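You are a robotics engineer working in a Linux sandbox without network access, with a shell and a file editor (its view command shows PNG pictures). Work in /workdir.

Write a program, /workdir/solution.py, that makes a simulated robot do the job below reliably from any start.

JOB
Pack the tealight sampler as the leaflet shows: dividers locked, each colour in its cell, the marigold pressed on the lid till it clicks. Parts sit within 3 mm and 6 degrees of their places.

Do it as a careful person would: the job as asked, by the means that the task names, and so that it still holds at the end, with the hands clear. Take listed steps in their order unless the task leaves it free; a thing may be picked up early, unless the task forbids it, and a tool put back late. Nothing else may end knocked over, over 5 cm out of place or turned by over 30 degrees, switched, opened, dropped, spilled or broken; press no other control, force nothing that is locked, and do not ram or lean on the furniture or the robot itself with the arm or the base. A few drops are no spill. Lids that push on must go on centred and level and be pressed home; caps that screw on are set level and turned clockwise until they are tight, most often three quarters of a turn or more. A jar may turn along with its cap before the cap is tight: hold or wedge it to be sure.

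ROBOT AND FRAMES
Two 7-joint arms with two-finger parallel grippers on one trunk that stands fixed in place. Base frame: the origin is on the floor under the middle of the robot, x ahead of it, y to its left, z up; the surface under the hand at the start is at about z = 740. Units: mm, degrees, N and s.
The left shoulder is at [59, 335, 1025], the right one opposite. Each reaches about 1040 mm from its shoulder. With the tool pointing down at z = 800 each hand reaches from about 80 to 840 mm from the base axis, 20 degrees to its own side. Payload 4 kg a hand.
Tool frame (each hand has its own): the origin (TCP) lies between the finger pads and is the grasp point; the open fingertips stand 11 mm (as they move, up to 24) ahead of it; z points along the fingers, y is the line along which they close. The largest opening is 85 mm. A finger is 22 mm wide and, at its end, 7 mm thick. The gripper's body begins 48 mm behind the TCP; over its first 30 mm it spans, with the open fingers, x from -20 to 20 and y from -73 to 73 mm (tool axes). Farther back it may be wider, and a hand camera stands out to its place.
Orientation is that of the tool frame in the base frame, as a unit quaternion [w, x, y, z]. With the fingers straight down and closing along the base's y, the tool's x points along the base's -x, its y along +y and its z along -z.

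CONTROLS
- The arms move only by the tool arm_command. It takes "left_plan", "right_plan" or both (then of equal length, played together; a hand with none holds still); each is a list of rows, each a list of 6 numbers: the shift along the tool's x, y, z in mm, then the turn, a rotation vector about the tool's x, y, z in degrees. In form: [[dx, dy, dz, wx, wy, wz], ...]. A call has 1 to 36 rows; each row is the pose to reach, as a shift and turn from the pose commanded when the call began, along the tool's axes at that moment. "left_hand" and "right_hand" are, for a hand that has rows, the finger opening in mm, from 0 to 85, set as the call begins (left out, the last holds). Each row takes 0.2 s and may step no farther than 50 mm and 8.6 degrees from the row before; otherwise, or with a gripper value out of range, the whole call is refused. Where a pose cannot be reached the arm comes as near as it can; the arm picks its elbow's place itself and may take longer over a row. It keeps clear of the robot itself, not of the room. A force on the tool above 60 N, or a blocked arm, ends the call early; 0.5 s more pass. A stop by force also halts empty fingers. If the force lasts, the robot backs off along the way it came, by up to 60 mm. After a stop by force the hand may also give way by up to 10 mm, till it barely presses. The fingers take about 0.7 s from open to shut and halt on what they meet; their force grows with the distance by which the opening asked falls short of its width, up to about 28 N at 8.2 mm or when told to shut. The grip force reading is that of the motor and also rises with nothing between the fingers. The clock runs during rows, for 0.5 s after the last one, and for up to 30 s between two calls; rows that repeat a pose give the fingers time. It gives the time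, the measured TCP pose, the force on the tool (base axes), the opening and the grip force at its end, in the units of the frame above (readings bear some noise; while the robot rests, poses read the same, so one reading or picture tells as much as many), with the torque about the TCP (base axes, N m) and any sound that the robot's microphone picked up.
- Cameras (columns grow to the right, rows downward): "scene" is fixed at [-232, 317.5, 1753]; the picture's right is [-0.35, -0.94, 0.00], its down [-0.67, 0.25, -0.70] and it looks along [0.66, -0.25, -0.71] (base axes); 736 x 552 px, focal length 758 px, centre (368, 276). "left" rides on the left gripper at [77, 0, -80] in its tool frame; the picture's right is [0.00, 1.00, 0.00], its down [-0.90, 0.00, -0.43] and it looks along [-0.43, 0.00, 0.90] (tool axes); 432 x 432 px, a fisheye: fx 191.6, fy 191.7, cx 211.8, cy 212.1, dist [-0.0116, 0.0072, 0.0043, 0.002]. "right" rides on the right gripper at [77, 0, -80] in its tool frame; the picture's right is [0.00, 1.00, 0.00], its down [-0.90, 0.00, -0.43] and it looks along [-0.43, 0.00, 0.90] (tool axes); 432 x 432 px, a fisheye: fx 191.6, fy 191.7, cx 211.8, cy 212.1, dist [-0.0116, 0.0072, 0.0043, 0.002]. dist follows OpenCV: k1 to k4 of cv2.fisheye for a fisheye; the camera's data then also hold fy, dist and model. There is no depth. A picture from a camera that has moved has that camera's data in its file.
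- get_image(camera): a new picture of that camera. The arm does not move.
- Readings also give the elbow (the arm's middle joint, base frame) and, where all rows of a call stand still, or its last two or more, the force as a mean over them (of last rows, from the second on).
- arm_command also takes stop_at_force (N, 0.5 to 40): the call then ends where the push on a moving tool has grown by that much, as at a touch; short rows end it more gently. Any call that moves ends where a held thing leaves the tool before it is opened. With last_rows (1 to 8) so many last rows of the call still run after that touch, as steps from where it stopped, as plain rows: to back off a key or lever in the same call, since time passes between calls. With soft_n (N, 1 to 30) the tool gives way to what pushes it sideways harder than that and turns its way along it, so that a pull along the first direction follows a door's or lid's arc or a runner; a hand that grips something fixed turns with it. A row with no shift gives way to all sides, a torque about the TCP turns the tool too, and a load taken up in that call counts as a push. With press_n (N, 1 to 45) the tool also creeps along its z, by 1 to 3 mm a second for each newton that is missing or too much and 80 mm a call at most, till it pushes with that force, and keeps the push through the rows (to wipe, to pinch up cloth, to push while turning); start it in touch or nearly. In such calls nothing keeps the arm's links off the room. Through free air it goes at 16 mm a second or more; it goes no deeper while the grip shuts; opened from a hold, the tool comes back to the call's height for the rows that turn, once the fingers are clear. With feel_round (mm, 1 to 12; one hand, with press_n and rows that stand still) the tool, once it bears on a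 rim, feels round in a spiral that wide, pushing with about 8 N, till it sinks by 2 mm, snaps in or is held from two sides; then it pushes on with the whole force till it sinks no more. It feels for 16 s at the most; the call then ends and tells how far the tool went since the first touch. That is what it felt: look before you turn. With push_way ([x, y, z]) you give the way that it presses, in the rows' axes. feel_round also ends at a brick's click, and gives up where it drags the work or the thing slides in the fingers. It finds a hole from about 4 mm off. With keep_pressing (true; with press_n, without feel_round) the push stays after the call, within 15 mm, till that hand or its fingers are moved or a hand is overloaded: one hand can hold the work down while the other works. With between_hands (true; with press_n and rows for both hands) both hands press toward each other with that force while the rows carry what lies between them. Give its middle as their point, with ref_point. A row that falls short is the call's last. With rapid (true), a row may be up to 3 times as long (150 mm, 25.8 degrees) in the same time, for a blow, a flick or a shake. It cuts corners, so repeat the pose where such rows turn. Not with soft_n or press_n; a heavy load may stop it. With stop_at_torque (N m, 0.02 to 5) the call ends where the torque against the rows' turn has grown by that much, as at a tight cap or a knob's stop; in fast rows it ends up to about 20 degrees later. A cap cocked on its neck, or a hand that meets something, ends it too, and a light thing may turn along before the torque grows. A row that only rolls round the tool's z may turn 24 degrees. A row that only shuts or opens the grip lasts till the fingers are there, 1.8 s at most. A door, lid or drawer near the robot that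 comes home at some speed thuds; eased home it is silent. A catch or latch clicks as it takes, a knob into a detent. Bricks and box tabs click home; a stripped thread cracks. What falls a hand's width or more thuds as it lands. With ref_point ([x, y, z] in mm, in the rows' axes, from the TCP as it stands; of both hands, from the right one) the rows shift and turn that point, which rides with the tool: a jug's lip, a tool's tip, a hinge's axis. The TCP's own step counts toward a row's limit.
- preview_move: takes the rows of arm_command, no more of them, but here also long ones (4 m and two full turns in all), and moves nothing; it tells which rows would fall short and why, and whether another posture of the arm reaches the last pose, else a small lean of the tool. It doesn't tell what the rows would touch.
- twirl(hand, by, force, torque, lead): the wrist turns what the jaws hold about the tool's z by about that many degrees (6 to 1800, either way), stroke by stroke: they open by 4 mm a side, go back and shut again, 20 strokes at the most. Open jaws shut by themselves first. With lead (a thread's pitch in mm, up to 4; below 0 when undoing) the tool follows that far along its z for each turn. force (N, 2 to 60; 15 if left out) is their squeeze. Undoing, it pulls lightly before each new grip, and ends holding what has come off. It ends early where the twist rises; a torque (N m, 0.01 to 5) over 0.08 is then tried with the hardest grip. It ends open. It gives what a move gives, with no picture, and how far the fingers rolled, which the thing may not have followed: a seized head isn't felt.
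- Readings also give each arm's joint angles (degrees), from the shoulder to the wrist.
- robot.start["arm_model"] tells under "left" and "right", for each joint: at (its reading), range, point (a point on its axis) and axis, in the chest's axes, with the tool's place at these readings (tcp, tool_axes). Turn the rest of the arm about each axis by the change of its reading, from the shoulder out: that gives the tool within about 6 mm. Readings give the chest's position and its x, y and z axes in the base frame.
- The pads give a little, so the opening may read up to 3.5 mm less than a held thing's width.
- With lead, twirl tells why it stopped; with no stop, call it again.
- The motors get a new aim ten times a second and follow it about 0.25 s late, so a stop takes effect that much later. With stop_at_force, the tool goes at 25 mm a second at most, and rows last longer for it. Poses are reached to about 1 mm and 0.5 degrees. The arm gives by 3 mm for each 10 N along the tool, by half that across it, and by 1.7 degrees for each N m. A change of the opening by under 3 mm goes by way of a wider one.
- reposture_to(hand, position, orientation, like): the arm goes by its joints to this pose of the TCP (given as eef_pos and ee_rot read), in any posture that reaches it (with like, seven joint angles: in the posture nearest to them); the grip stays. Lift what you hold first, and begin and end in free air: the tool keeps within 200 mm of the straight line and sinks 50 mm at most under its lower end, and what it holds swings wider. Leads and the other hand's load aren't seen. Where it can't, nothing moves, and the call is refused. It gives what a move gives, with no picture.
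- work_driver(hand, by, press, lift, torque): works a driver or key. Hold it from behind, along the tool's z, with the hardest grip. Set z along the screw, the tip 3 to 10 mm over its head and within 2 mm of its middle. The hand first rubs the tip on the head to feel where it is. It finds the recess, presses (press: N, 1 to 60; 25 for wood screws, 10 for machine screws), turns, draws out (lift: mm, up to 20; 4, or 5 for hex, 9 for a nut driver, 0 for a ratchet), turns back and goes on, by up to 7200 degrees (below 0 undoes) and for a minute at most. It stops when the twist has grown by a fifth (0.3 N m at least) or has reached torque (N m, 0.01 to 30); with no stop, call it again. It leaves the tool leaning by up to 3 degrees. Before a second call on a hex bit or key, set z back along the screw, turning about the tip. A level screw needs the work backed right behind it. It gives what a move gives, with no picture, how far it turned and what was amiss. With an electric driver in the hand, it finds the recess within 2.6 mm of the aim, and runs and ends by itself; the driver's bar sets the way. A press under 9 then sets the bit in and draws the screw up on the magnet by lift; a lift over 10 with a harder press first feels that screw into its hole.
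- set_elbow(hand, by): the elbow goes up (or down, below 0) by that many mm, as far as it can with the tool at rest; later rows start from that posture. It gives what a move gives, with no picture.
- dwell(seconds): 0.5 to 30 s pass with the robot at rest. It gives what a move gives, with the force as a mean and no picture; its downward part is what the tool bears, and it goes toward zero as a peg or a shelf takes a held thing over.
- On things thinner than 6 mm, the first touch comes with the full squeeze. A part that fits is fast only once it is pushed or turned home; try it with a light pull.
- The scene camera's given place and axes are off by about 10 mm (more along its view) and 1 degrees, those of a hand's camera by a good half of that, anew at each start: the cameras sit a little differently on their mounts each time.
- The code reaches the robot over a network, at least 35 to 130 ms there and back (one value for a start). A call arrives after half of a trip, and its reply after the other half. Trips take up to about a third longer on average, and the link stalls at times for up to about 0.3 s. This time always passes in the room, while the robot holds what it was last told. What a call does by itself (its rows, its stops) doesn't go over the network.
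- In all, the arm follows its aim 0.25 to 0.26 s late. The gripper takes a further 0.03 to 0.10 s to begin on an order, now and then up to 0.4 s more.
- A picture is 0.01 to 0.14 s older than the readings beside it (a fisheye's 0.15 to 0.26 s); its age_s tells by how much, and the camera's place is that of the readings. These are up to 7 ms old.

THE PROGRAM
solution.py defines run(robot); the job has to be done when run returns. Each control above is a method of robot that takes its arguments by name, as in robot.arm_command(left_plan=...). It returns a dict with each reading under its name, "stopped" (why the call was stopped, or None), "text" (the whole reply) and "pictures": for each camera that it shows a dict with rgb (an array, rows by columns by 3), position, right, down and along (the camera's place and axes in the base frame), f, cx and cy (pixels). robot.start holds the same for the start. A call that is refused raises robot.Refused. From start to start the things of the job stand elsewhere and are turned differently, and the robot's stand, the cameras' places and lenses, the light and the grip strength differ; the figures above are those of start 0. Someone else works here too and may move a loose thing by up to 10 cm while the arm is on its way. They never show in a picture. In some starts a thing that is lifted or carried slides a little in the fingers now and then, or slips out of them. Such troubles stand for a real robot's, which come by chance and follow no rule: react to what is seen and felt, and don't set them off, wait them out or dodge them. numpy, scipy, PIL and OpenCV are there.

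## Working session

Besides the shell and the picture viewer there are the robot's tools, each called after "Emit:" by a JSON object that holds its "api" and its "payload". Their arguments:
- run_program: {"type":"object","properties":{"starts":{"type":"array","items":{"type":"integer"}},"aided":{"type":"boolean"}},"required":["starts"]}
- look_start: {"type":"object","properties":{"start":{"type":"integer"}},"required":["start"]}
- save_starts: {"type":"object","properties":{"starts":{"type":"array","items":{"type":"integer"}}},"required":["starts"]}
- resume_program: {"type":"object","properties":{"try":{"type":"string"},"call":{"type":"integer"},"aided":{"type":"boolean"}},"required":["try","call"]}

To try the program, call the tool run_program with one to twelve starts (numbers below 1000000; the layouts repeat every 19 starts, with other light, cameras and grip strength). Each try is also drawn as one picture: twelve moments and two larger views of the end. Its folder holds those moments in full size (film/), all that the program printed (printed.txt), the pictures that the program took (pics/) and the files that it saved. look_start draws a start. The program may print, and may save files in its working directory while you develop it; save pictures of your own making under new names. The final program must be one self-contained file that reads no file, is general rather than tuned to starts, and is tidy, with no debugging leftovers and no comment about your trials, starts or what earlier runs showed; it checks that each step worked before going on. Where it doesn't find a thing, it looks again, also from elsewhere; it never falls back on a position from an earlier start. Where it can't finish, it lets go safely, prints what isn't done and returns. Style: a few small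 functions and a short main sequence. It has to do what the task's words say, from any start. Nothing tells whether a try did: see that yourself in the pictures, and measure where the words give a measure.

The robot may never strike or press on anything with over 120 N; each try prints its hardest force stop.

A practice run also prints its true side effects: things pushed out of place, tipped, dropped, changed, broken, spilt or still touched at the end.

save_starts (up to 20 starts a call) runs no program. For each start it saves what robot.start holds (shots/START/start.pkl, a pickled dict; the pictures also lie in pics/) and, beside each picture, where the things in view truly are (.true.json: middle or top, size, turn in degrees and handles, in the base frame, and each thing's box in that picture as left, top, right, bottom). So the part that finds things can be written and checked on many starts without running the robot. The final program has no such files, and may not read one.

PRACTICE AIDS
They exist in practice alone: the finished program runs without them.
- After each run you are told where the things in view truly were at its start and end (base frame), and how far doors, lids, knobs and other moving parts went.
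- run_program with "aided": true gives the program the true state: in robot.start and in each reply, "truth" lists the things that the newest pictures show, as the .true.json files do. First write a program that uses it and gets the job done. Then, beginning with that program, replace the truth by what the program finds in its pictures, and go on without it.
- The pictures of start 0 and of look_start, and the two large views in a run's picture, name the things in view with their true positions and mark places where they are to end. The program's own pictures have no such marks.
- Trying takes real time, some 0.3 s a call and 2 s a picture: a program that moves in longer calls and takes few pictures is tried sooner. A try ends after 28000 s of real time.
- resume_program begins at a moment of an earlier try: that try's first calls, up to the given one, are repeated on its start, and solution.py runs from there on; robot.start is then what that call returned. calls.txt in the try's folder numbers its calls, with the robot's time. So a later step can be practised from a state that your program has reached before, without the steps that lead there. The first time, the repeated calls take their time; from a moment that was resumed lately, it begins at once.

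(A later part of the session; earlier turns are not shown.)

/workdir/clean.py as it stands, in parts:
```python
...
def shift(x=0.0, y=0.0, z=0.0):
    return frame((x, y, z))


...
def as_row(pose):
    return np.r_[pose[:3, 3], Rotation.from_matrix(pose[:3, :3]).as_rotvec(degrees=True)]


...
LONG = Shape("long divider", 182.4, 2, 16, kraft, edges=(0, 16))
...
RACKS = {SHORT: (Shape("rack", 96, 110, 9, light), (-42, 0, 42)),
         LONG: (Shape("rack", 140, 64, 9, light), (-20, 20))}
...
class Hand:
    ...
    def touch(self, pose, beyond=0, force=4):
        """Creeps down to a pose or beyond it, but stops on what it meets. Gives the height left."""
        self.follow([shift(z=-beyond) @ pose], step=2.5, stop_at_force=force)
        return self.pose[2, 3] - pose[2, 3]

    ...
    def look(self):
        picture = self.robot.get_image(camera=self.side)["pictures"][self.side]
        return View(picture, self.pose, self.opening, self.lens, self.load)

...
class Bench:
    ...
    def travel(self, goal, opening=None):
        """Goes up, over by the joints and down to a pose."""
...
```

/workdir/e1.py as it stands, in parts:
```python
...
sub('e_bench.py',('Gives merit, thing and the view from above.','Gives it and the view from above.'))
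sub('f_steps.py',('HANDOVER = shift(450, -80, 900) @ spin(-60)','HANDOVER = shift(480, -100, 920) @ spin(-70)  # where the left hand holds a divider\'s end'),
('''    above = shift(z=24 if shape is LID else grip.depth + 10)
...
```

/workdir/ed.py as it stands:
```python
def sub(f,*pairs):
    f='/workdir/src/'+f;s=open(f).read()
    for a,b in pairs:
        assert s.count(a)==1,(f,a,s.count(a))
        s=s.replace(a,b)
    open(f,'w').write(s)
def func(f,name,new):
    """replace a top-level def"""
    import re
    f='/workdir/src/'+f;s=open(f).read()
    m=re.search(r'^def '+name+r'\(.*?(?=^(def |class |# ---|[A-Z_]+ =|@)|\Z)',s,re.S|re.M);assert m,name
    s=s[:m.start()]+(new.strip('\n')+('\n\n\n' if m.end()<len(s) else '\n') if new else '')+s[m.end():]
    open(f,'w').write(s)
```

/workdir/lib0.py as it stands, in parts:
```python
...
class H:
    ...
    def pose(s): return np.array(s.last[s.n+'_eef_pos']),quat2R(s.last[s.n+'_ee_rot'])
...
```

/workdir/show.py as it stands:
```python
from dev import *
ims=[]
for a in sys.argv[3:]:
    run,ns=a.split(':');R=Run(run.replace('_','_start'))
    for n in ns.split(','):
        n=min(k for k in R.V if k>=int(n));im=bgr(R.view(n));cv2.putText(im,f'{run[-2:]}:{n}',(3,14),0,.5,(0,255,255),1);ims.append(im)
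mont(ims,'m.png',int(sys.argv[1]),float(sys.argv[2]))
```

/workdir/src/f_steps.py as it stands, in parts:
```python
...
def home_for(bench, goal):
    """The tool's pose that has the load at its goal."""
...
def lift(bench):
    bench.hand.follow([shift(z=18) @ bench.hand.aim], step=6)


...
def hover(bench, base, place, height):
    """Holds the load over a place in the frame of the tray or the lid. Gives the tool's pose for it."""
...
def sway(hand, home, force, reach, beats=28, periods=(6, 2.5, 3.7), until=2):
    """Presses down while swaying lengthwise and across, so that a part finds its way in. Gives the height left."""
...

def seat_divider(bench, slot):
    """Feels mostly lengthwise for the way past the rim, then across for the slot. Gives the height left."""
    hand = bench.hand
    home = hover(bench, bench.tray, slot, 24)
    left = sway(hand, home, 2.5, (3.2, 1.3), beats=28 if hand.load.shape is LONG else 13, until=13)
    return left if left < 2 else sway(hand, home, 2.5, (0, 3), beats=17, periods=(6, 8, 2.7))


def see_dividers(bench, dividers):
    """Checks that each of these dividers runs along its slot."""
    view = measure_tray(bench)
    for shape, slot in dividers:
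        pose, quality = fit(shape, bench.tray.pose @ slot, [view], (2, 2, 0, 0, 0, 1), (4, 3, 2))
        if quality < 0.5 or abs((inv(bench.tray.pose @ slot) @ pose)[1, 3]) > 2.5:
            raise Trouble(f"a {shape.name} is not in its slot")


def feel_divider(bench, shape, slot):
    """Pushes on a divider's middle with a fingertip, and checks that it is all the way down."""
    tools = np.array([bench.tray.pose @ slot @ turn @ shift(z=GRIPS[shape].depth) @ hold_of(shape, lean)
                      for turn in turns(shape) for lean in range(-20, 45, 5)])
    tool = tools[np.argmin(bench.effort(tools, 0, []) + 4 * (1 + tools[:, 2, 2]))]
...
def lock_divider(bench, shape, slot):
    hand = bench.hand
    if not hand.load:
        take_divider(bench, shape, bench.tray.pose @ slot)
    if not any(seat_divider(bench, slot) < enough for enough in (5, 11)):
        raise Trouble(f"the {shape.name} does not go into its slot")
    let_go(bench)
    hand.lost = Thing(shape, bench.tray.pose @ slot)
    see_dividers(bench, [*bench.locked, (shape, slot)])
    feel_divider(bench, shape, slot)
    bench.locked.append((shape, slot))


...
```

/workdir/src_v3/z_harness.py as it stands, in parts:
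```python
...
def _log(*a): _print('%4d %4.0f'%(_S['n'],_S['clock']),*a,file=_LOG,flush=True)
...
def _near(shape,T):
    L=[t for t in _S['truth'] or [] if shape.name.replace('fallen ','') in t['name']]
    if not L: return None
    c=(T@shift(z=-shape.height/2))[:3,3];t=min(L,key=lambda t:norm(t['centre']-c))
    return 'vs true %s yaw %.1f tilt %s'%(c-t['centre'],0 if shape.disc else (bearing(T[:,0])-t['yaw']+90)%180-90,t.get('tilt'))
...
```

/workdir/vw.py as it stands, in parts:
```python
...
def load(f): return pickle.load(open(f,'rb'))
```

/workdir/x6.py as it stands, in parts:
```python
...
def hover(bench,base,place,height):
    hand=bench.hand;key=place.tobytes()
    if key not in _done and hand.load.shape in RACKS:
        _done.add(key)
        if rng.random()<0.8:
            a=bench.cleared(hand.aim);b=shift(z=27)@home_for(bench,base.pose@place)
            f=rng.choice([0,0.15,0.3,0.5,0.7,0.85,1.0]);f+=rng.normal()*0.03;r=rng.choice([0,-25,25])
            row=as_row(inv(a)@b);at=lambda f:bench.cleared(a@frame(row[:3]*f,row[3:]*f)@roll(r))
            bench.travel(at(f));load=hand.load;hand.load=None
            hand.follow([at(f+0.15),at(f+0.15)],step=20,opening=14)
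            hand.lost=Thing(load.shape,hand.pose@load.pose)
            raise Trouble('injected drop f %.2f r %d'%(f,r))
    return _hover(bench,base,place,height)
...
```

View /workdir/m.png

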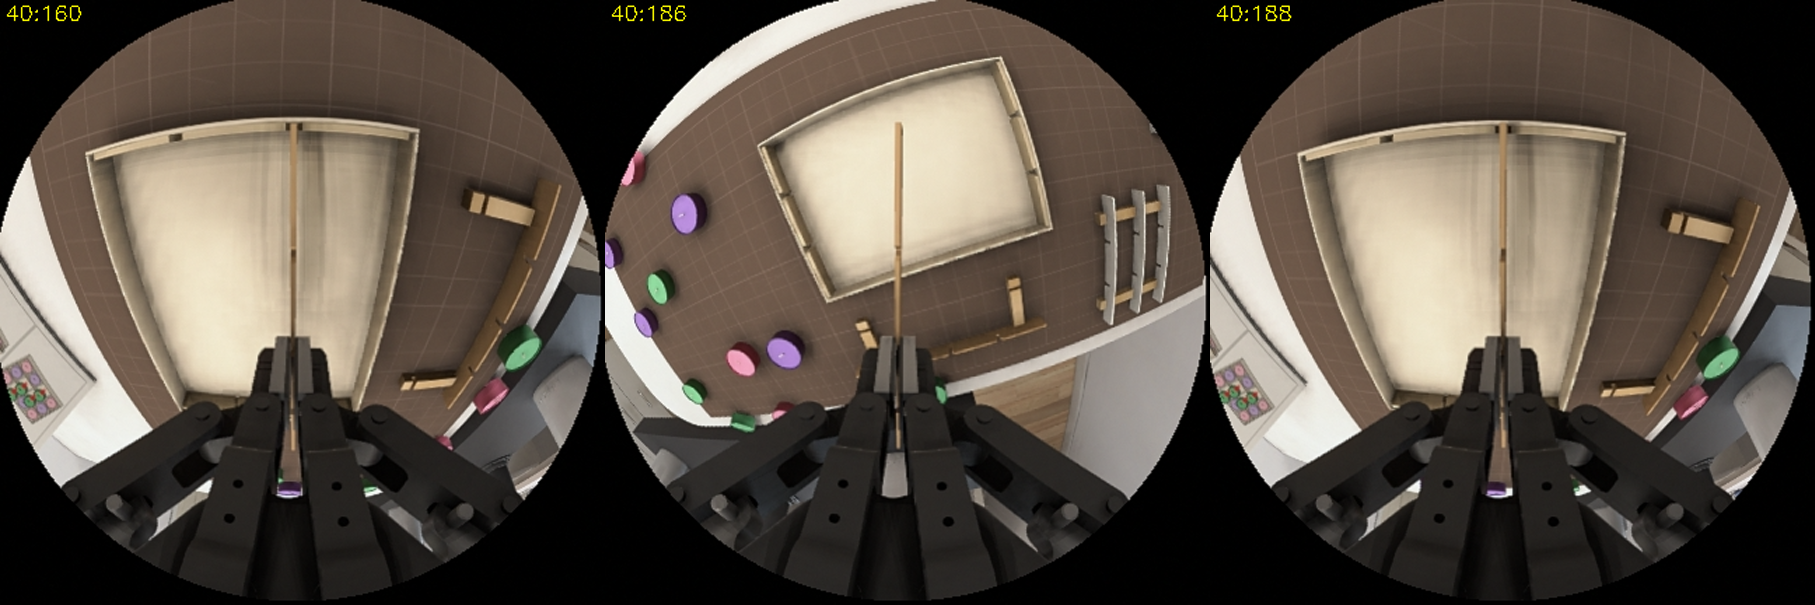

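```bash
cd /workdir; cat > e.py <<'E'
from ed import *
func('f_steps.py','seat_divider','''def seat_divider(bench, slot):
    """Feels mostly lengthwise for the way past the rim, then across for the slot. Gives the height left."""
    hand = bench.hand
    home = hover(bench, bench.tray, slot, 24)
    left = sway(hand, home, 2.5, (3.2, 1.3), beats=28 if hand.load.shape is LONG else 13, until=13)
    return left if left < 2 else sway(hand, home, 2.5, (0, 3), beats=17, periods=(6, 8, 2.7))


def square_up(bench):
    """Presses a held divider on its rack's bars, between two rows, so that it sits level in the fingers."""
    hand, shape = bench.hand, bench.hand.load.shape
    rack, rows = RACKS[shape]
    bars = next(thing for thing in bench.racks if thing.shape is rack)
    home = home_for(bench, bars.pose @ shift(0, np.mean(rows[:2]), shape.height))
    bench.travel(shift(z=14) @ home)
    hand.touch(home, 8, force=12)
    lift(bench)
    left = hand.touch(home, 8, force=3)
    if abs(left) < 7:
        hand.load.pose = inv(hand.pose) @ shift(z=-left) @ hand.pose @ hand.load.pose
''')
sub('f_steps.py',('''    if not any(seat_divider(bench, slot) < enough for enough in (5, 11)):
''','''    if seat_divider(bench, slot) > 4.5:
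        square_up(bench)
'''))
E
python3 e.py
cat > x11.py <<'E'
_sd=seat_divider;_once=set()
def seat_divider(bench,slot):
    if slot.tobytes() not in _once:
        _once.add(slot.tobytes());e=((0,3.5),(0,-3.5),(2,3),(-2,-3))[rng.integers(4)];_log('NOTE offset',e);slot=slot@shift(*e)
    return _sd(bench,slot)
_sq=square_up
def square_up(bench):
    h=bench.hand;L=h.load.pose;h.look();_log('NOTE before',_near(h.load.shape,h.pose@L));_sq(bench);h.look();_log('NOTE after',as_row(inv(L)@h.load.pose)[:3],_near(h.load.shape,h.pose@h.load.pose))
E
sed 's/rng.random()<0.8/rng.random()<0.35/; s/\[0,0.15,0.3,0.5,0.7,0.85,1.0\]/[0.3,0.5,0.5,0.7]/' x6.py >> x11.py; ./build.sh x11.py
```

```text
1458 clean.py
```

Emit:
{"api": "run_program", "payload": {"starts": [57,40,56,38,41,39,51,23], "aided": true}}

```text
start 57: the program ran to its end; ended at 1102 s after 418 calls; force stops 0; side effects: none; picture: runs/035_start57/film.png
truly, at the start (base frame, mm): sampler tray middle [710.0, -68.0, 758.0], turned -45.0 degrees; long divider middle [590.0, -188.0, 760.0], turned -45.0 degrees; long divider middle [618.0, -160.0, 760.0], turned -45.0 degrees; short divider middle [737.0, -286.0, 760.0], turned 45.0 degrees; short divider middle [767.0, -315.0, 760.0], turned 45.0 degrees; short divider middle [796.0, -345.0, 760.0], turned 45.0 degrees; rose tealight middle [410.0, -4.0, 756.0], turned -66.0 degrees; lavender tealight middle [535.0, -48.0, 756.0], turned -146.0 degrees; mint tealight middle [467.0, 140.0, 756.0], turned 38.0 degrees; rose tealight middle [563.0, 48.0, 756.0], turned 8.0 degrees; lavender tealight middle [315.0, -2.0, 754.0], turned -95.0 degrees; mint tealight middle [411.0, -102.0, 754.0], turned -122.0 degrees; mint tealight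 middle [551.0, 156.0, 756.0], turned -67.0 degrees; lavender tealight middle [608.0, 224.0, 754.0], turned 94.0 degrees; rose tealight middle [528.0, 278.0, 756.0], turned 44.0 degrees; mint tealight middle [659.0, 113.0, 756.0], turned 149.0 degrees
truly, at the end (base frame, mm): sampler tray middle [701.0, -58.0, 758.0], turned -48.0 degrees; long divider middle [717.0, -43.0, 759.0], turned -48.0 degrees; long divider middle [684.0, -73.0, 759.0], turned -48.0 degrees; short divider middle [701.0, -57.0, 759.0], turned 42.0 degrees; short divider middle [731.0, -91.0, 759.0], turned 42.0 degrees; short divider middle [643.0, -131.0, 764.0], turned -174.0 degrees; rose tealight middle [410.0, -4.0, 756.0], turned -66.0 degrees; lavender tealight middle [535.0, -48.0, 756.0], turned -146.0 degrees; mint tealight middle [467.0, 140.0, 756.0], turned 38.0 degrees; rose tealight middle [563.0, 48.0, 756.0], turned 8.0 degrees; lavender tealight middle [315.0, -3.0, 754.0], turned -95.0 degrees; mint tealight middle [411.0, -102.0, 753.0], turned -122.0 degrees; mint tealight middle [551.0, 156.0, 756.0], turned -67.0 degrees; lavender tealight middle [608.0, 224.0, 754.0], turned 94.0 degrees; rose tealight middle [528.0, 278.0, 756.0], turned 44.0 degrees; mint tealight middle [659.0, 113.0, 756.0], turned 149.0 degrees

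start 40: the program ran to its end; ended at 489 s after 217 calls; force stops 0; side effects: sampler tray is still touched; sampler long1 is still touched; picture: runs/035_start40/film.png
truly, at the start (base frame, mm): sampler tray middle [454.0, -450.0, 758.0], turned -90.0 degrees; long divider middle [284.0, -450.0, 760.0], turned -90.0 degrees; long divider middle [324.0, -450.0, 760.0], turned -90.0 degrees; short divider middle [319.0, -623.0, 760.0], turned 0.0 degrees; short divider middle [319.0, -665.0, 760.0], turned 0.0 degrees; short divider middle [319.0, -707.0, 760.0], turned 0.0 degrees; rose tealight middle [577.0, -196.0, 756.0], turned 118.0 degrees; lavender tealight middle [488.0, -261.0, 756.0], turned 69.0 degrees; mint tealight middle [441.0, -166.0, 756.0], turned 102.0 degrees; rose tealight middle [217.0, -344.0, 753.0], turned -141.0 degrees; lavender tealight middle [518.0, -87.0, 756.0], turned -70.0 degrees; mint tealight middle [293.0, -94.0, 756.0], turned 86.0 degrees; mint tealight middle [225.0, -142.0, 756.0], turned -23.0 degrees; lavender tealight middle [325.0, -296.0, 756.0], turned 97.0 degrees; rose tealight middle [326.0, -233.0, 756.0], turned 24.0 degrees; mint tealight middle [232.0, -416.0, 756.0], turned 123.0 degrees
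truly, at the end (base frame, mm): sampler tray middle [136.0, -206.0, 755.0], turned 52.0 degrees; long divider middle [187.0, -344.0, 741.0], turned 68.0 degrees; long divider middle [154.0, -220.0, 756.0], turned 52.0 degrees; short divider middle [319.0, -623.0, 760.0], turned 0.0 degrees; short divider middle [319.0, -665.0, 760.0], turned 0.0 degrees; short divider middle [319.0, -707.0, 760.0], turned 0.0 degrees; rose tealight middle [577.0, -196.0, 756.0], turned 118.0 degrees; lavender tealight middle [488.0, -261.0, 756.0], turned 69.0 degrees; mint tealight middle [441.0, -166.0, 756.0], turned 102.0 degrees; rose tealight middle [216.0, -344.0, 753.0], turned -141.0 degrees; lavender tealight middle [518.0, -87.0, 756.0], turned -70.0 degrees; mint tealight middle [293.0, -94.0, 756.0], turned 86.0 degrees; mint tealight middle [225.0, -130.0, 755.0], turned -17.0 degrees; lavender tealight middle [325.0, -296.0, 756.0], turned 97.0 degrees; rose tealight middle [326.0, -233.0, 756.0], turned 24.0 degrees; mint tealight middle [232.0, -416.0, 756.0], turned 123.0 degrees

start 56: the program ran to its end; ended at 1140 s after 416 calls; force stops 0; side effects: none; picture: runs/035_start56/film.png
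truly, at the start (base frame, mm): sampler tray middle [490.0, -477.0, 758.0], turned 97.0 degrees; long divider middle [334.0, -450.0, 760.0], turned -90.0 degrees; long divider middle [374.0, -450.0, 760.0], turned -90.0 degrees; short divider middle [369.0, -623.0, 760.0], turned 0.0 degrees; short divider middle [369.0, -665.0, 760.0], turned 0.0 degrees; short divider middle [369.0, -707.0, 760.0], turned 0.0 degrees; rose tealight middle [583.0, -253.0, 756.0], turned 72.0 degrees; lavender tealight middle [626.0, -85.0, 756.0], turned -91.0 degrees; mint tealight middle [580.0, -152.0, 756.0], turned 94.0 degrees; rose tealight middle [480.0, -312.0, 756.0], turned 79.0 degrees; lavender tealight middle [644.0, -157.0, 753.0], turned 125.0 degrees; mint tealight middle [271.0, -284.0, 754.0], turned 67.0 degrees; mint tealight middle [494.0, -241.0, 756.0], turned -100.0 degrees; lavender tealight middle [275.0, -155.0, 756.0], turned 140.0 degrees; rose tealight middle [346.0, -172.0, 756.0], turned 125.0 degrees; mint tealight middle [513.0, -182.0, 756.0], turned -178.0 degrees
truly, at the end (base frame, mm): sampler tray middle [483.0, -480.0, 758.0], turned 96.0 degrees; long divider middle [402.0, -464.0, 749.0], turned -83.0 degrees; long divider middle [569.0, -412.0, 756.0], turned -80.0 degrees; short divider middle [369.0, -623.0, 760.0], turned 0.0 degrees; short divider middle [369.0, -665.0, 760.0], turned 0.0 degrees; short divider middle [369.0, -707.0, 760.0], turned 0.0 degrees; rose tealight middle [583.0, -253.0, 756.0], turned 72.0 degrees; lavender tealight middle [626.0, -85.0, 756.0], turned -91.0 degrees; mint tealight middle [580.0, -152.0, 756.0], turned 94.0 degrees; rose tealight middle [480.0, -312.0, 756.0], turned 79.0 degrees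; lavender tealight middle [644.0, -157.0, 753.0], turned 125.0 degrees; mint tealight middle [270.0, -284.0, 754.0], turned 67.0 degrees; mint tealight middle [494.0, -241.0, 756.0], turned -100.0 degrees; lavender tealight middle [274.0, -155.0, 755.0], turned 141.0 degrees; rose tealight middle [346.0, -172.0, 756.0], turned 125.0 degrees; mint tealight middle [513.0, -182.0, 756.0], turned -177.0 degrees

start 38: the program ran to its end; ended at 774 s after 299 calls; force stops 0; side effects: none; picture: runs/035_start38/film.png
truly, at the start (base frame, mm): sampler tray middle [710.0, -68.0, 758.0], turned -45.0 degrees; long divider middle [590.0, -188.0, 760.0], turned -45.0 degrees; long divider middle [618.0, -160.0, 760.0], turned -45.0 degrees; short divider middle [737.0, -286.0, 760.0], turned 45.0 degrees; short divider middle [767.0, -315.0, 760.0], turned 45.0 degrees; short divider middle [796.0, -345.0, 760.0], turned 45.0 degrees; rose tealight middle [410.0, -4.0, 756.0], turned -66.0 degrees; lavender tealight middle [535.0, -48.0, 756.0], turned -146.0 degrees; mint tealight middle [467.0, 140.0, 756.0], turned 38.0 degrees; rose tealight middle [563.0, 48.0, 756.0], turned 8.0 degrees; lavender tealight middle [315.0, -2.0, 754.0], turned -95.0 degrees; mint tealight middle [411.0, -102.0, 754.0], turned -122.0 degrees; mint tealight middle [551.0, 156.0, 756.0], turned -67.0 degrees; lavender tealight middle [608.0, 224.0, 754.0], turned 94.0 degrees; rose tealight middle [528.0, 278.0, 756.0], turned 44.0 degrees; mint tealight middle [659.0, 113.0, 756.0], turned 149.0 degrees
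truly, at the end (base frame, mm): sampler tray middle [713.0, -71.0, 758.0], turned -46.0 degrees; long divider middle [729.0, -55.0, 759.0], turned -46.0 degrees; long divider middle [697.0, -87.0, 759.0], turned -46.0 degrees; short divider middle [712.0, -71.0, 759.0], turned 44.0 degrees; short divider middle [765.0, -167.0, 756.0], turned 38.0 degrees; short divider middle [796.0, -345.0, 760.0], turned 45.0 degrees; rose tealight middle [410.0, -4.0, 756.0], turned -66.0 degrees; lavender tealight middle [535.0, -48.0, 756.0], turned -146.0 degrees; mint tealight middle [467.0, 140.0, 756.0], turned 38.0 degrees; rose tealight middle [563.0, 48.0, 756.0], turned 8.0 degrees; lavender tealight middle [315.0, -3.0, 754.0], turned -95.0 degrees; mint tealight middle [411.0, -102.0, 753.0], turned -122.0 degrees; mint tealight middle [551.0, 156.0, 756.0], turned -67.0 degrees; lavender tealight middle [608.0, 224.0, 754.0], turned 94.0 degrees; rose tealight middle [528.0, 278.0, 756.0], turned 44.0 degrees; mint tealight middle [659.0, 113.0, 756.0], turned 149.0 degrees

start 41: the program ran to its end; ended at 699 s after 265 calls; force stops 0; side effects: sampler short3 is still touched; picture: runs/035_start41/film.png
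truly, at the start (base frame, mm): sampler tray middle [493.0, -414.0, 758.0], turned 6.0 degrees; long divider middle [334.0, -450.0, 760.0], turned -90.0 degrees; long divider middle [374.0, -450.0, 760.0], turned -90.0 degrees; short divider middle [369.0, -623.0, 760.0], turned 0.0 degrees; short divider middle [369.0, -665.0, 760.0], turned 0.0 degrees; short divider middle [369.0, -707.0, 760.0], turned 0.0 degrees; rose tealight middle [274.0, -370.0, 755.0], turned 12.0 degrees; lavender tealight middle [528.0, -160.0, 756.0], turned -173.0 degrees; mint tealight middle [527.0, -76.0, 756.0], turned 44.0 degrees; rose tealight middle [365.0, -287.0, 756.0], turned 120.0 degrees; lavender tealight middle [646.0, -168.0, 753.0], turned -163.0 degrees; mint tealight middle [485.0, -286.0, 756.0], turned 100.0 degrees; mint tealight middle [586.0, -181.0, 756.0], turned -9.0 degrees; lavender tealight middle [274.0, -210.0, 755.0], turned -101.0 degrees; rose tealight middle [606.0, -281.0, 756.0], turned -164.0 degrees; mint tealight middle [285.0, -146.0, 756.0], turned 156.0 degrees
truly, at the end (base frame, mm): sampler tray middle [488.0, -422.0, 758.0], turned 8.0 degrees; long divider middle [492.0, -444.0, 759.0], turned -172.0 degrees; long divider middle [486.0, -399.0, 759.0], turned -172.0 degrees; short divider middle [489.0, -422.0, 759.0], turned -82.0 degrees; short divider middle [444.0, -428.0, 759.0], turned -82.0 degrees; short divider middle [534.0, -415.0, 759.0], turned -82.0 degrees; rose tealight middle [274.0, -370.0, 755.0], turned 12.0 degrees; lavender tealight middle [528.0, -160.0, 756.0], turned -173.0 degrees; mint tealight middle [527.0, -76.0, 756.0], turned 44.0 degrees; rose tealight middle [365.0, -287.0, 756.0], turned 120.0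 degrees; lavender tealight middle [646.0, -168.0, 753.0], turned -163.0 degrees; mint tealight middle [485.0, -286.0, 756.0], turned 100.0 degrees; mint tealight middle [586.0, -181.0, 756.0], turned -9.0 degrees; lavender tealight middle [274.0, -210.0, 755.0], turned -101.0 degrees; rose tealight middle [606.0, -281.0, 756.0], turned -164.0 degrees; mint tealight middle [285.0, -146.0, 756.0], turned 157.0 degrees

start 39: the program ran to its end; ended at 570 s after 196 calls; force stops 0; side effects: none; picture: runs/035_start39/film.png
truly, at the start (base frame, mm): sampler tray middle [484.0, -515.0, 758.0], turned 78.0 degrees; long divider middle [284.0, -450.0, 760.0], turned -90.0 degrees; long divider middle [324.0, -450.0, 760.0], turned -90.0 degrees; short divider middle [319.0, -623.0, 760.0], turned 0.0 degrees; short divider middle [319.0, -665.0, 760.0], turned 0.0 degrees; short divider middle [319.0, -707.0, 760.0], turned 0.0 degrees; rose tealight middle [221.0, -421.0, 754.0], turned -142.0 degrees; lavender tealight middle [518.0, -287.0, 756.0], turned -94.0 degrees; mint tealight middle [585.0, -182.0, 755.0], turned -119.0 degrees; rose tealight middle [223.0, -85.0, 755.0], turned 26.0 degrees; lavender tealight middle [346.0, -77.0, 756.0], turned 60.0 degrees; mint tealight middle [585.0, -107.0, 755.0], turned -120.0 degrees; mint tealight middle [299.0, -162.0, 756.0], turned 147.0 degrees; lavender tealight middle [465.0, -64.0, 756.0], turned -21.0 degrees; rose tealight middle [379.0, -306.0, 756.0], turned 1.0 degrees; mint tealight middle [244.0, -579.0, 756.0], turned 154.0 degrees
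truly, at the end (base frame, mm): sampler tray middle [484.0, -515.0, 758.0], turned 78.0 degrees; long divider middle [284.0, -450.0, 760.0], turned -90.0 degrees; long divider middle [412.0, -484.0, 749.0], turned -102.0 degrees; short divider middle [319.0, -623.0, 760.0], turned 0.0 degrees; short divider middle [319.0, -665.0, 760.0], turned 0.0 degrees; short divider middle [319.0, -707.0, 760.0], turned 0.0 degrees; rose tealight middle [221.0, -421.0, 754.0], turned -142.0 degrees; lavender tealight middle [518.0, -287.0, 756.0], turned -94.0 degrees; mint tealight middle [585.0, -182.0, 755.0], turned -119.0 degrees; rose tealight middle [223.0, -85.0, 755.0], turned 26.0 degrees; lavender tealight middle [346.0, -77.0, 756.0], turned 60.0 degrees; mint tealight middle [585.0, -107.0, 755.0], turned -120.0 degrees; mint tealight middle [299.0, -162.0, 756.0], turned 147.0 degrees; lavender tealight middle [465.0, -64.0, 756.0], turned -21.0 degrees; rose tealight middle [379.0, -306.0, 756.0], turned 1.0 degrees; mint tealight middle [244.0, -579.0, 756.0], turned 154.0 degrees

start 51: the program ran to its end; ended at 660 s after 253 calls; force stops 0; side effects: sampler short3 is still touched; picture: runs/035_start51/film.png
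truly, at the start (base frame, mm): sampler tray middle [479.0, -499.0, 758.0], turned 4.0 degrees; long divider middle [280.0, -450.0, 760.0], turned -90.0 degrees; long divider middle [320.0, -450.0, 760.0], turned -90.0 degrees; short divider middle [314.0, -623.0, 760.0], turned 0.0 degrees; short divider middle [314.0, -665.0, 760.0], turned 0.0 degrees; short divider middle [313.0, -707.0, 760.0], turned 0.0 degrees; rose tealight middle [379.0, -100.0, 756.0], turned -169.0 degrees; lavender tealight middle [513.0, -379.0, 756.0], turned 168.0 degrees; mint tealight middle [446.0, -63.0, 756.0], turned 90.0 degrees; rose tealight middle [428.0, -168.0, 756.0], turned 171.0 degrees; lavender tealight middle [506.0, -219.0, 756.0], turned -147.0 degrees; mint tealight middle [223.0, -148.0, 755.0], turned -148.0 degrees; mint tealight middle [529.0, -71.0, 756.0], turned -17.0 degrees; lavender tealight middle [380.0, -339.0, 756.0], turned 68.0 degrees; rose tealight middle [271.0, -84.0, 756.0], turned 27.0 degrees; mint tealight middle [304.0, -578.0, 756.0], turned 163.0 degrees
truly, at the end (base frame, mm): sampler tray middle [465.0, -495.0, 758.0], turned -1.0 degrees; long divider middle [466.0, -518.0, 759.0], turned -1.0 degrees; long divider middle [466.0, -473.0, 759.0], turned -1.0 degrees; short divider middle [466.0, -496.0, 759.0], turned -91.0 degrees; short divider middle [421.0, -495.0, 759.0], turned -91.0 degrees; short divider middle [511.0, -496.0, 759.0], turned -91.0 degrees; rose tealight middle [379.0, -100.0, 756.0], turned -169.0 degrees; lavender tealight middle [513.0, -379.0, 756.0], turned 168.0 degrees; mint tealight middle [446.0, -63.0, 756.0], turned 90.0 degrees; rose tealight middle [428.0, -168.0, 756.0], turned 171.0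 degrees; lavender tealight middle [506.0, -219.0, 756.0], turned -147.0 degrees; mint tealight middle [222.0, -147.0, 755.0], turned -148.0 degrees; mint tealight middle [529.0, -71.0, 756.0], turned -17.0 degrees; lavender tealight middle [380.0, -339.0, 756.0], turned 68.0 degrees; rose tealight middle [271.0, -84.0, 756.0], turned 27.0 degrees; mint tealight middle [304.0, -578.0, 756.0], turned 163.0 degrees

start 23: the program ran to its end; ended at 569 s after 190 calls; force stops 0; side effects: none; picture: runs/035_start23/film.png
truly, at the start (base frame, mm): sampler tray middle [550.0, -429.0, 758.0], turned -94.0 degrees; long divider middle [384.0, -400.0, 760.0], turned -90.0 degrees; long divider middle [424.0, -400.0, 760.0], turned -90.0 degrees; short divider middle [419.0, -573.0, 760.0], turned 0.0 degrees; short divider middle [419.0, -615.0, 760.0], turned 0.0 degrees; short divider middle [419.0, -657.0, 760.0], turned 0.0 degrees; rose tealight middle [603.0, -236.0, 756.0], turned -56.0 degrees; lavender tealight middle [686.0, -108.0, 754.0], turned 30.0 degrees; mint tealight middle [447.0, -13.0, 756.0], turned 115.0 degrees; rose tealight middle [325.0, -133.0, 755.0], turned -179.0 degrees; lavender tealight middle [506.0, -93.0, 756.0], turned 105.0 degrees; mint tealight middle [324.0, -202.0, 755.0], turned 46.0 degrees; mint tealight middle [621.0, -154.0, 756.0], turned -161.0 degrees; lavender tealight middle [515.0, 1.0, 754.0], turned -67.0 degrees; rose tealight middle [349.0, -16.0, 756.0], turned 114.0 degrees; mint tealight middle [323.0, -347.0, 755.0], turned 4.0 degrees
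truly, at the end (base frame, mm): sampler tray middle [550.0, -429.0, 758.0], turned -94.0 degrees; long divider middle [384.0, -400.0, 760.0], turned -90.0 degrees; long divider middle [475.0, -410.0, 749.0], turned -94.0 degrees; short divider middle [419.0, -573.0, 760.0], turned 0.0 degrees; short divider middle [419.0, -615.0, 760.0], turned 0.0 degrees; short divider middle [419.0, -657.0, 760.0], turned 0.0 degrees; rose tealight middle [603.0, -236.0, 756.0], turned -56.0 degrees; lavender tealight middle [687.0, -108.0, 754.0], turned 30.0 degrees; mint tealight middle [447.0, -13.0, 756.0], turned 115.0 degrees; rose tealight middle [324.0, -133.0, 755.0], turned -179.0 degrees; lavender tealight middle [506.0, -93.0, 756.0], turned 105.0 degrees; mint tealight middle [324.0, -202.0, 755.0], turned 46.0 degrees; mint tealight middle [621.0, -154.0, 756.0], turned -161.0 degrees; lavender tealight middle [515.0, 1.0, 754.0], turned -67.0 degrees; rose tealight middle [349.0, -16.0, 756.0], turned 114.0 degrees; mint tealight middle [323.0, -347.0, 755.0], turned 4.0 degrees
```

```bash
cd /workdir; for d in runs/035_*; do echo $d; grep -h "TROUBLE\|CRASH\|NOTE [abfo]\|Done\|Not done\|STEP lock\|touch 12" $d/log.txt | sed -E 's/ \[[-0-9 ]+\]$//; s/ +/ /g' | cut -c1-120 ; done
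```

```text
runs/035_start23
 23 64 STEP lock_divider long divider
 30 82 NOTE offset (0, 3.5)
 32 86 TROUBLE injected drop f 0.38 r -25
 59 154 NOTE found fallen long divider [ 473. -410. 753. -95. 36.] vs true [-1.6 0.4 3.5] yaw -0.5 tilt 90
 62 178 TROUBLE the fingers met something on their way to the fallen long divider
 87 244 NOTE found fallen long divider [ 473. -410. 753. -94. 36.] vs true [-1.3 0.2 3.4] yaw -0.5 tilt 90
 90 266 TROUBLE the fingers met something on their way to the fallen long divider
 118 341 NOTE found fallen long divider [ 473. -409. 753. -94. 36.] vs true [-1.5 0.8 3. ] yaw -0.5 tilt 90
 122 368 TROUBLE the fingers met something on their way to the fallen long divider
 148 435 NOTE found fallen long divider [ 473. -410. 754. -94. 36.] vs true [-1.5 0.3 3.9] yaw -0.4 tilt 90
 152 460 TROUBLE the fingers met something on their way to the fallen long divider
 183 535 NOTE found fallen long divider [ 473. -409. 753. -94. 36.] vs true [-1.5 0.6 3.2] yaw -0.5 tilt 90
 188 566 TROUBLE the fingers met something on their way to the fallen long divider
 188 566 TROUBLE lock_divider
 188 566 PRINT Not done: lock_divider
runs/035_start38
 25 63 STEP lock_divider long divider
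 32 83 NOTE offset (0, 3.5)
 46 126 STEP lock_divider long divider
 55 139 NOTE offset (0, -3.5)
 57 143 TROUBLE injected drop f 0.53 r 0
 82 206 NOTE found long divider [ 702. -147. 784. 135. 1.] vs true [ 34. -34.7 0.8] yaw -0.2 tilt 1
 96 256 NOTE before vs true [31.3 31.7 5.7] yaw -0.1 tilt 0
 99 263 touch 12 left -5.1 err [-0.1 0.1 5.1 0.1 0.2 0.1] gap 1.9 q
 102 266 NOTE after [ 0. -0. 5.2] vs true [ 34.1 -34.6 1. ] yaw -0.1 tilt 5
 102 266 TROUBLE the long divider does not go into its slot
 115 299 STEP lock_divider short divider
 122 312 NOTE offset (0, 3.5)
 134 339 STEP lock_divider short divider
 142 352 NOTE offset (0, 3.5)
 144 356 TROUBLE injected drop f 0.67 r -25
 171 419 NOTE found short divider [ 761. -184. 765. 41. 0.] vs true [-0.3 -0. 0.6] yaw -0.4 tilt 0
 174 438 TROUBLE the fingers met something on their way to the short divider
 203 505 NOTE found short divider [ 761. -184. 765. 41. 0.] vs true [0. 0.2 1.2] yaw -0.4 tilt 0
 210 531 TROUBLE injected drop f 0.31 r -25
 236 592 NOTE found short divider [ 764. -167. 765. 38. 0.] vs true [-0.8 0.1 0.7] yaw -0.2 tilt 0
 240 613 TROUBLE the fingers met something on their way to the short divider
 265 671 NOTE found short divider [ 765. -167. 765. 38. 0.] vs true [-0.4 0.2 0.7] yaw -0.2 tilt 0
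 269 693 TROUBLE the fingers met something on their way to the short divider
 294 752 NOTE found short divider [ 765. -167. 764. 38. 0.] vs true [-0.4 0.1 0.5] yaw -0.2 tilt 0
 297 772 TROUBLE the fingers met something on their way to the short divider
 297 772 TROUBLE lock_divider
 297 772 PRINT Not done: lock_divider
runs/035_start39
 24 66 STEP lock_divider long divider
 32 90 NOTE offset (0, 3.5)
 35 95 TROUBLE injected drop f 0.49 r 25
 60 159 NOTE found fallen long divider [ 410. -483. 754. -102. 36.] vs true [-0.9 0.7 4. ] yaw -0.2 tilt 90
 63 181 TROUBLE the fingers met something on their way to the fallen long divider
 91 252 NOTE found fallen long divider [ 411. -483. 754. -102. 35.] vs true [-0.5 1. 4.1] yaw -0.2 tilt 90
 94 273 TROUBLE the fingers met something on their way to the fallen long divider
 122 344 NOTE found fallen long divider [ 410. -484. 754. -102. 36.] vs true [-1. 0.1 4.4] yaw -0.2 tilt 90
 126 372 TROUBLE the fingers met something on their way to the fallen long divider
 155 447 NOTE found fallen long divider [ 411. -484. 754. -102. 36.] vs true [-0.9 0.3 4. ] yaw -0.3 tilt 90
 159 474 TROUBLE the fingers met something on their way to the fallen long divider
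 190 545 NOTE found fallen long divider [ 411. -483. 754. -102. 36.] vs true [-0.8 0.5 4.5] yaw -0.3 tilt 90
 194 567 TROUBLE the fingers met something on their way to the fallen long divider
 194 567 TROUBLE lock_divider
 194 567 PRINT Not done: lock_divider
runs/035_start40
 27 68 STEP lock_divider long divider
 35 93 NOTE offset (2, 3)
 48 124 STEP lock_divider long divider
 55 136 NOTE offset (2, 3)
 57 139 TROUBLE injected drop f 0.29 r 0
 88 211 NOTE found long divider [ 338. -450. 764. 90. 0.] vs true [-0.2 -0.3 -0.1] yaw -0.2 tilt 0
 95 236 TROUBLE injected drop f 0.28 r 0
 125 307 NOTE found long divider [ 373. -449. 764. 90. 0.] vs true [-0.5 0.3 -0.1] yaw -0.4 tilt 0
 146 358 TROUBLE the tray could not be measured
 155 375 TROUBLE the long divider left the fingers
 185 431 TROUBLE the tray could not be measured
 215 487 TROUBLE the tray could not be measured
 215 487 TROUBLE lock_divider
 215 487 PRINT Not done: lock_divider
runs/035_start41
 24 63 STEP lock_divider long divider
 31 83 NOTE offset (-2, -3)
 42 109 STEP lock_divider long divider
 50 124 NOTE offset (2, 3)
 53 130 TROUBLE injected drop f 0.45 r -25
 85 200 NOTE found fallen long divider [ 401. -449. 771. -42. 0.] vs true [ 0. 0.2 -0.3] yaw 0.4 tilt 90
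 111 283 TROUBLE injected drop f 0.26 r 25
 140 349 NOTE found fallen long divider [ 546. -330. 769. 117. 12.] vs true [-0.3 -0.4 0.6] yaw 0.4 tilt 86
 144 371 TROUBLE the fallen long divider was not gripped well
 173 437 NOTE found fallen long divider [ 539. -333. 769. 116. 12.] vs true [0.5 0.1 0.6] yaw -0.1 tilt 86
 208 569 STEP lock_divider short divider
 215 582 NOTE offset (2, 3)
 228 614 STEP lock_divider short divider
 235 627 NOTE offset (-2, -3)
 247 658 STEP lock_divider short divider
 254 672 NOTE offset (0, -3.5)
 265 699 PRINT Done.
runs/035_start51
 24 65 STEP lock_divider long divider
 32 90 NOTE offset (-2, -3)
 43 127 NOTE before vs true [-0.3 0.2 0.3] yaw 0.1 tilt 4
 45 135 touch 12 left -0.1 stopped err [-0.5 0.4 0.2 0.3 0.4 -0.1] gap 2.0 q
 48 138 NOTE after [ 0. -0. 0.4] vs true [ 0.4 -0.2 -0. ] yaw 0.1 tilt 0
 48 138 TROUBLE the long divider does not go into its slot
 61 167 STEP lock_divider long divider
 69 182 NOTE offset (2, 3)
 79 218 NOTE before vs true [-1.1 -0.2 -0.7] yaw 0.4 tilt 1
 81 226 touch 12 left -0.0 stopped err [ 0. 0.1 -0. -0. -0.3 -0.2] gap 2.0 q
 84 230 NOTE after [0. 0. 0.1] vs true [-0.4 0.2 0. ] yaw -0.3 tilt 0
 84 230 TROUBLE the long divider does not go into its slot
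 97 259 STEP lock_divider short divider
 104 271 NOTE offset (2, 3)
 117 303 STEP lock_divider short divider
 124 317 NOTE offset (0, 3.5)
 135 344 STEP lock_divider short divider
 142 358 NOTE offset (2, 3)
 144 363 TROUBLE injected drop f 0.51 r -25
 172 427 NOTE found fallen short divider [ 408. -602. 749. -39. 1.] vs true [ 0.3 0.5 -1. ] yaw 0.4 tilt 90
 182 474 TROUBLE the left hand did not get the short divider
 185 479 TROUBLE the fallen short divider left the fingers
 217 556 NOTE found fallen short divider [ 551. -145. 758. 106. 8.] vs true [ 0.1 0.5 -0.6] yaw -0.0 tilt 90
 253 660 PRINT Done.
runs/035_start56
 25 67 STEP lock_divider long divider
 33 87 NOTE offset (0, -3.5)
 35 90 TROUBLE injected drop f 0.50 r 25
 67 161 NOTE found fallen long divider [ 404. -464. 750. -85. 3.] vs true [0.3 0.2 0.4] yaw 0.3 tilt 90
 71 182 TROUBLE the fingers met something on their way to the fallen long divider
 96 246 NOTE found fallen long divider [ 405. -464. 750. -85. 1.] vs true [ 0.5 0.5 -0.2] yaw 0.2 tilt 90
 100 273 TROUBLE the fingers met something on their way to the fallen long divider
 128 342 NOTE found fallen long divider [ 395. -397. 750. -85. 1.] vs true [ 0.5 0.2 -0.2] yaw -0.0 tilt 90
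 161 451 STEP lock_divider long divider
 170 466 NOTE offset (0, 3.5)
 172 470 TROUBLE injected drop f 0.47 r -25
 200 537 NOTE found fallen long divider [ 418. -462. 750. -84. 1.] vs true [-0.1 0.1 -0.2] yaw -0.3 tilt 90
 205 561 TROUBLE the fallen long divider was not gripped well
 239 638 NOTE found fallen long divider [ 404. -464. 750. -82. 0.] vs true [-0.1 0.2 -0. ] yaw 0.3 tilt 90
 242 660 TROUBLE the fingers met something on their way to the fallen long divider
 271 730 NOTE found long divider [ 463. -477. 767. 96. 0.] vs true [ 0.1 0.2 -0.2] yaw -0.1 tilt 0
 280 758 TROUBLE injected drop f 0.53 r 25
 308 824 NOTE found fallen long divider [ 490. -472. 762. 96. 6.] vs true [-0.1 1.2 0.1] yaw 0.1 tilt 90
 340 934 NOTE before vs true [ 0.2 0.5 -1.5] yaw -0.2 tilt 0
 342 939 touch 12 left -1.2 stopped err [-0.7 -1.9 1.2 0. 0. -0.3] gap 1.8 q
 344 942 TROUBLE the long divider left the fingers
 373 1011 NOTE found fallen long divider [ 344. -448. 759. 90. 1.] vs true [-0.2 -0. -0.4] yaw 0.2 tilt 90
 405 1120 NOTE before vs true [-0.3 1.2 -0.3] yaw -0.4 tilt 0
 407 1125 touch 12 left -0.1 stopped err [ 0.8 -1.3 0. 0.1 0.1 -0.1] gap 2.1 q
 410 1129 NOTE after [-0. -0. 0.2] vs true [ 0.1 0.5 -0. ] yaw 0.1 tilt 0
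 410 1129 TROUBLE the long divider does not go into its slot
 410 1129 TROUBLE lock_divider
 410 1129 PRINT Not done: lock_divider
runs/035_start57
 23 62 STEP lock_divider long divider
 30 81 NOTE offset (0, -3.5)
 41 110 STEP lock_divider long divider
 51 126 NOTE offset (0, -3.5)
 53 129 TROUBLE injected drop f 0.28 r 0
 79 195 NOTE found long divider [ 631. -148. 764. 136. 0.] vs true [-0.1 0.3 -0.2] yaw -0.4 tilt 0
 87 223 TROUBLE injected drop f 0.53 r 0
 112 285 NOTE found long divider [685. -91. 782. 136. 0.] vs true [ 0.1 -0.4 -0.7] yaw -0.3 tilt 0
 128 333 STEP lock_divider short divider
 135 346 NOTE offset (0, -3.5)
 146 368 STEP lock_divider short divider
 154 382 NOTE offset (0, -3.5)
 162 401 NOTE before vs true [ 0.4 -0.4 -0.5] yaw 0.4 tilt 0
 164 407 touch 12 left -0.0 stopped err [ 1.2 0.1 0.2 0.3 -0. 0.1] gap 2.0 q
 167 411 NOTE after [-0. 0. 0.2] vs true [ 0.5 -0.1 0. ] yaw -0.0 tilt 1
 167 411 TROUBLE the short divider does not go into its slot
 171 419 TROUBLE injected drop f 0.47 r 25
 199 483 NOTE found fallen short divider [ 682. -91. 770. -144. 1.] vs true [-0.6 -0.4 -0.2] yaw -0.1 tilt 90
 234 590 STEP lock_divider short divider
 241 602 NOTE offset (-2, -3)
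 243 606 TROUBLE injected drop f 0.52 r 25
 268 665 NOTE found fallen short divider [ 740. -181. 749. -137. 2.] vs true [ 0.5 -0.7 -0.6] yaw 0.2 tilt 90
 273 688 TROUBLE the fingers met something on their way to the fallen short divider
 299 750 NOTE found fallen short divider [ 744. -184. 750. -135. 1.] vs true [ 0.1 -0.8 -0.3] yaw 0.1 tilt 90
 302 770 TROUBLE the fingers met something on their way to the fallen short divider
 328 832 NOTE found fallen short divider [ 744. -184. 750. -135. 1.] vs true [ 0.1 -0.8 -0.4] yaw 0.1 tilt 90
 332 853 TROUBLE the fallen short divider was not gripped well
 358 914 NOTE found fallen short divider [ 747. -187. 750. -135. 1.] vs true [0.2 0.2 0.1] yaw -0.2 tilt 90
 384 1014 TROUBLE injected drop f 0.72 r -25
 412 1078 NOTE found fallen short divider [ 640. -119. 765. -169. 14.] vs true [-0. -0.3 -0.7] yaw -0.3 tilt 98
 416 1099 TROUBLE the fallen short divider was not gripped well
 416 1099 TROUBLE lock_divider
 416 1099 PRINT Not done: lock_divider
```

```bash
cd /workdir; python3 show.py 4 1.1 035_23:55,57,59 035_39:56 035_38:167,232 035_40:121,125 035_56:63,196 035_57:264,408
```

```text
(no output)
```

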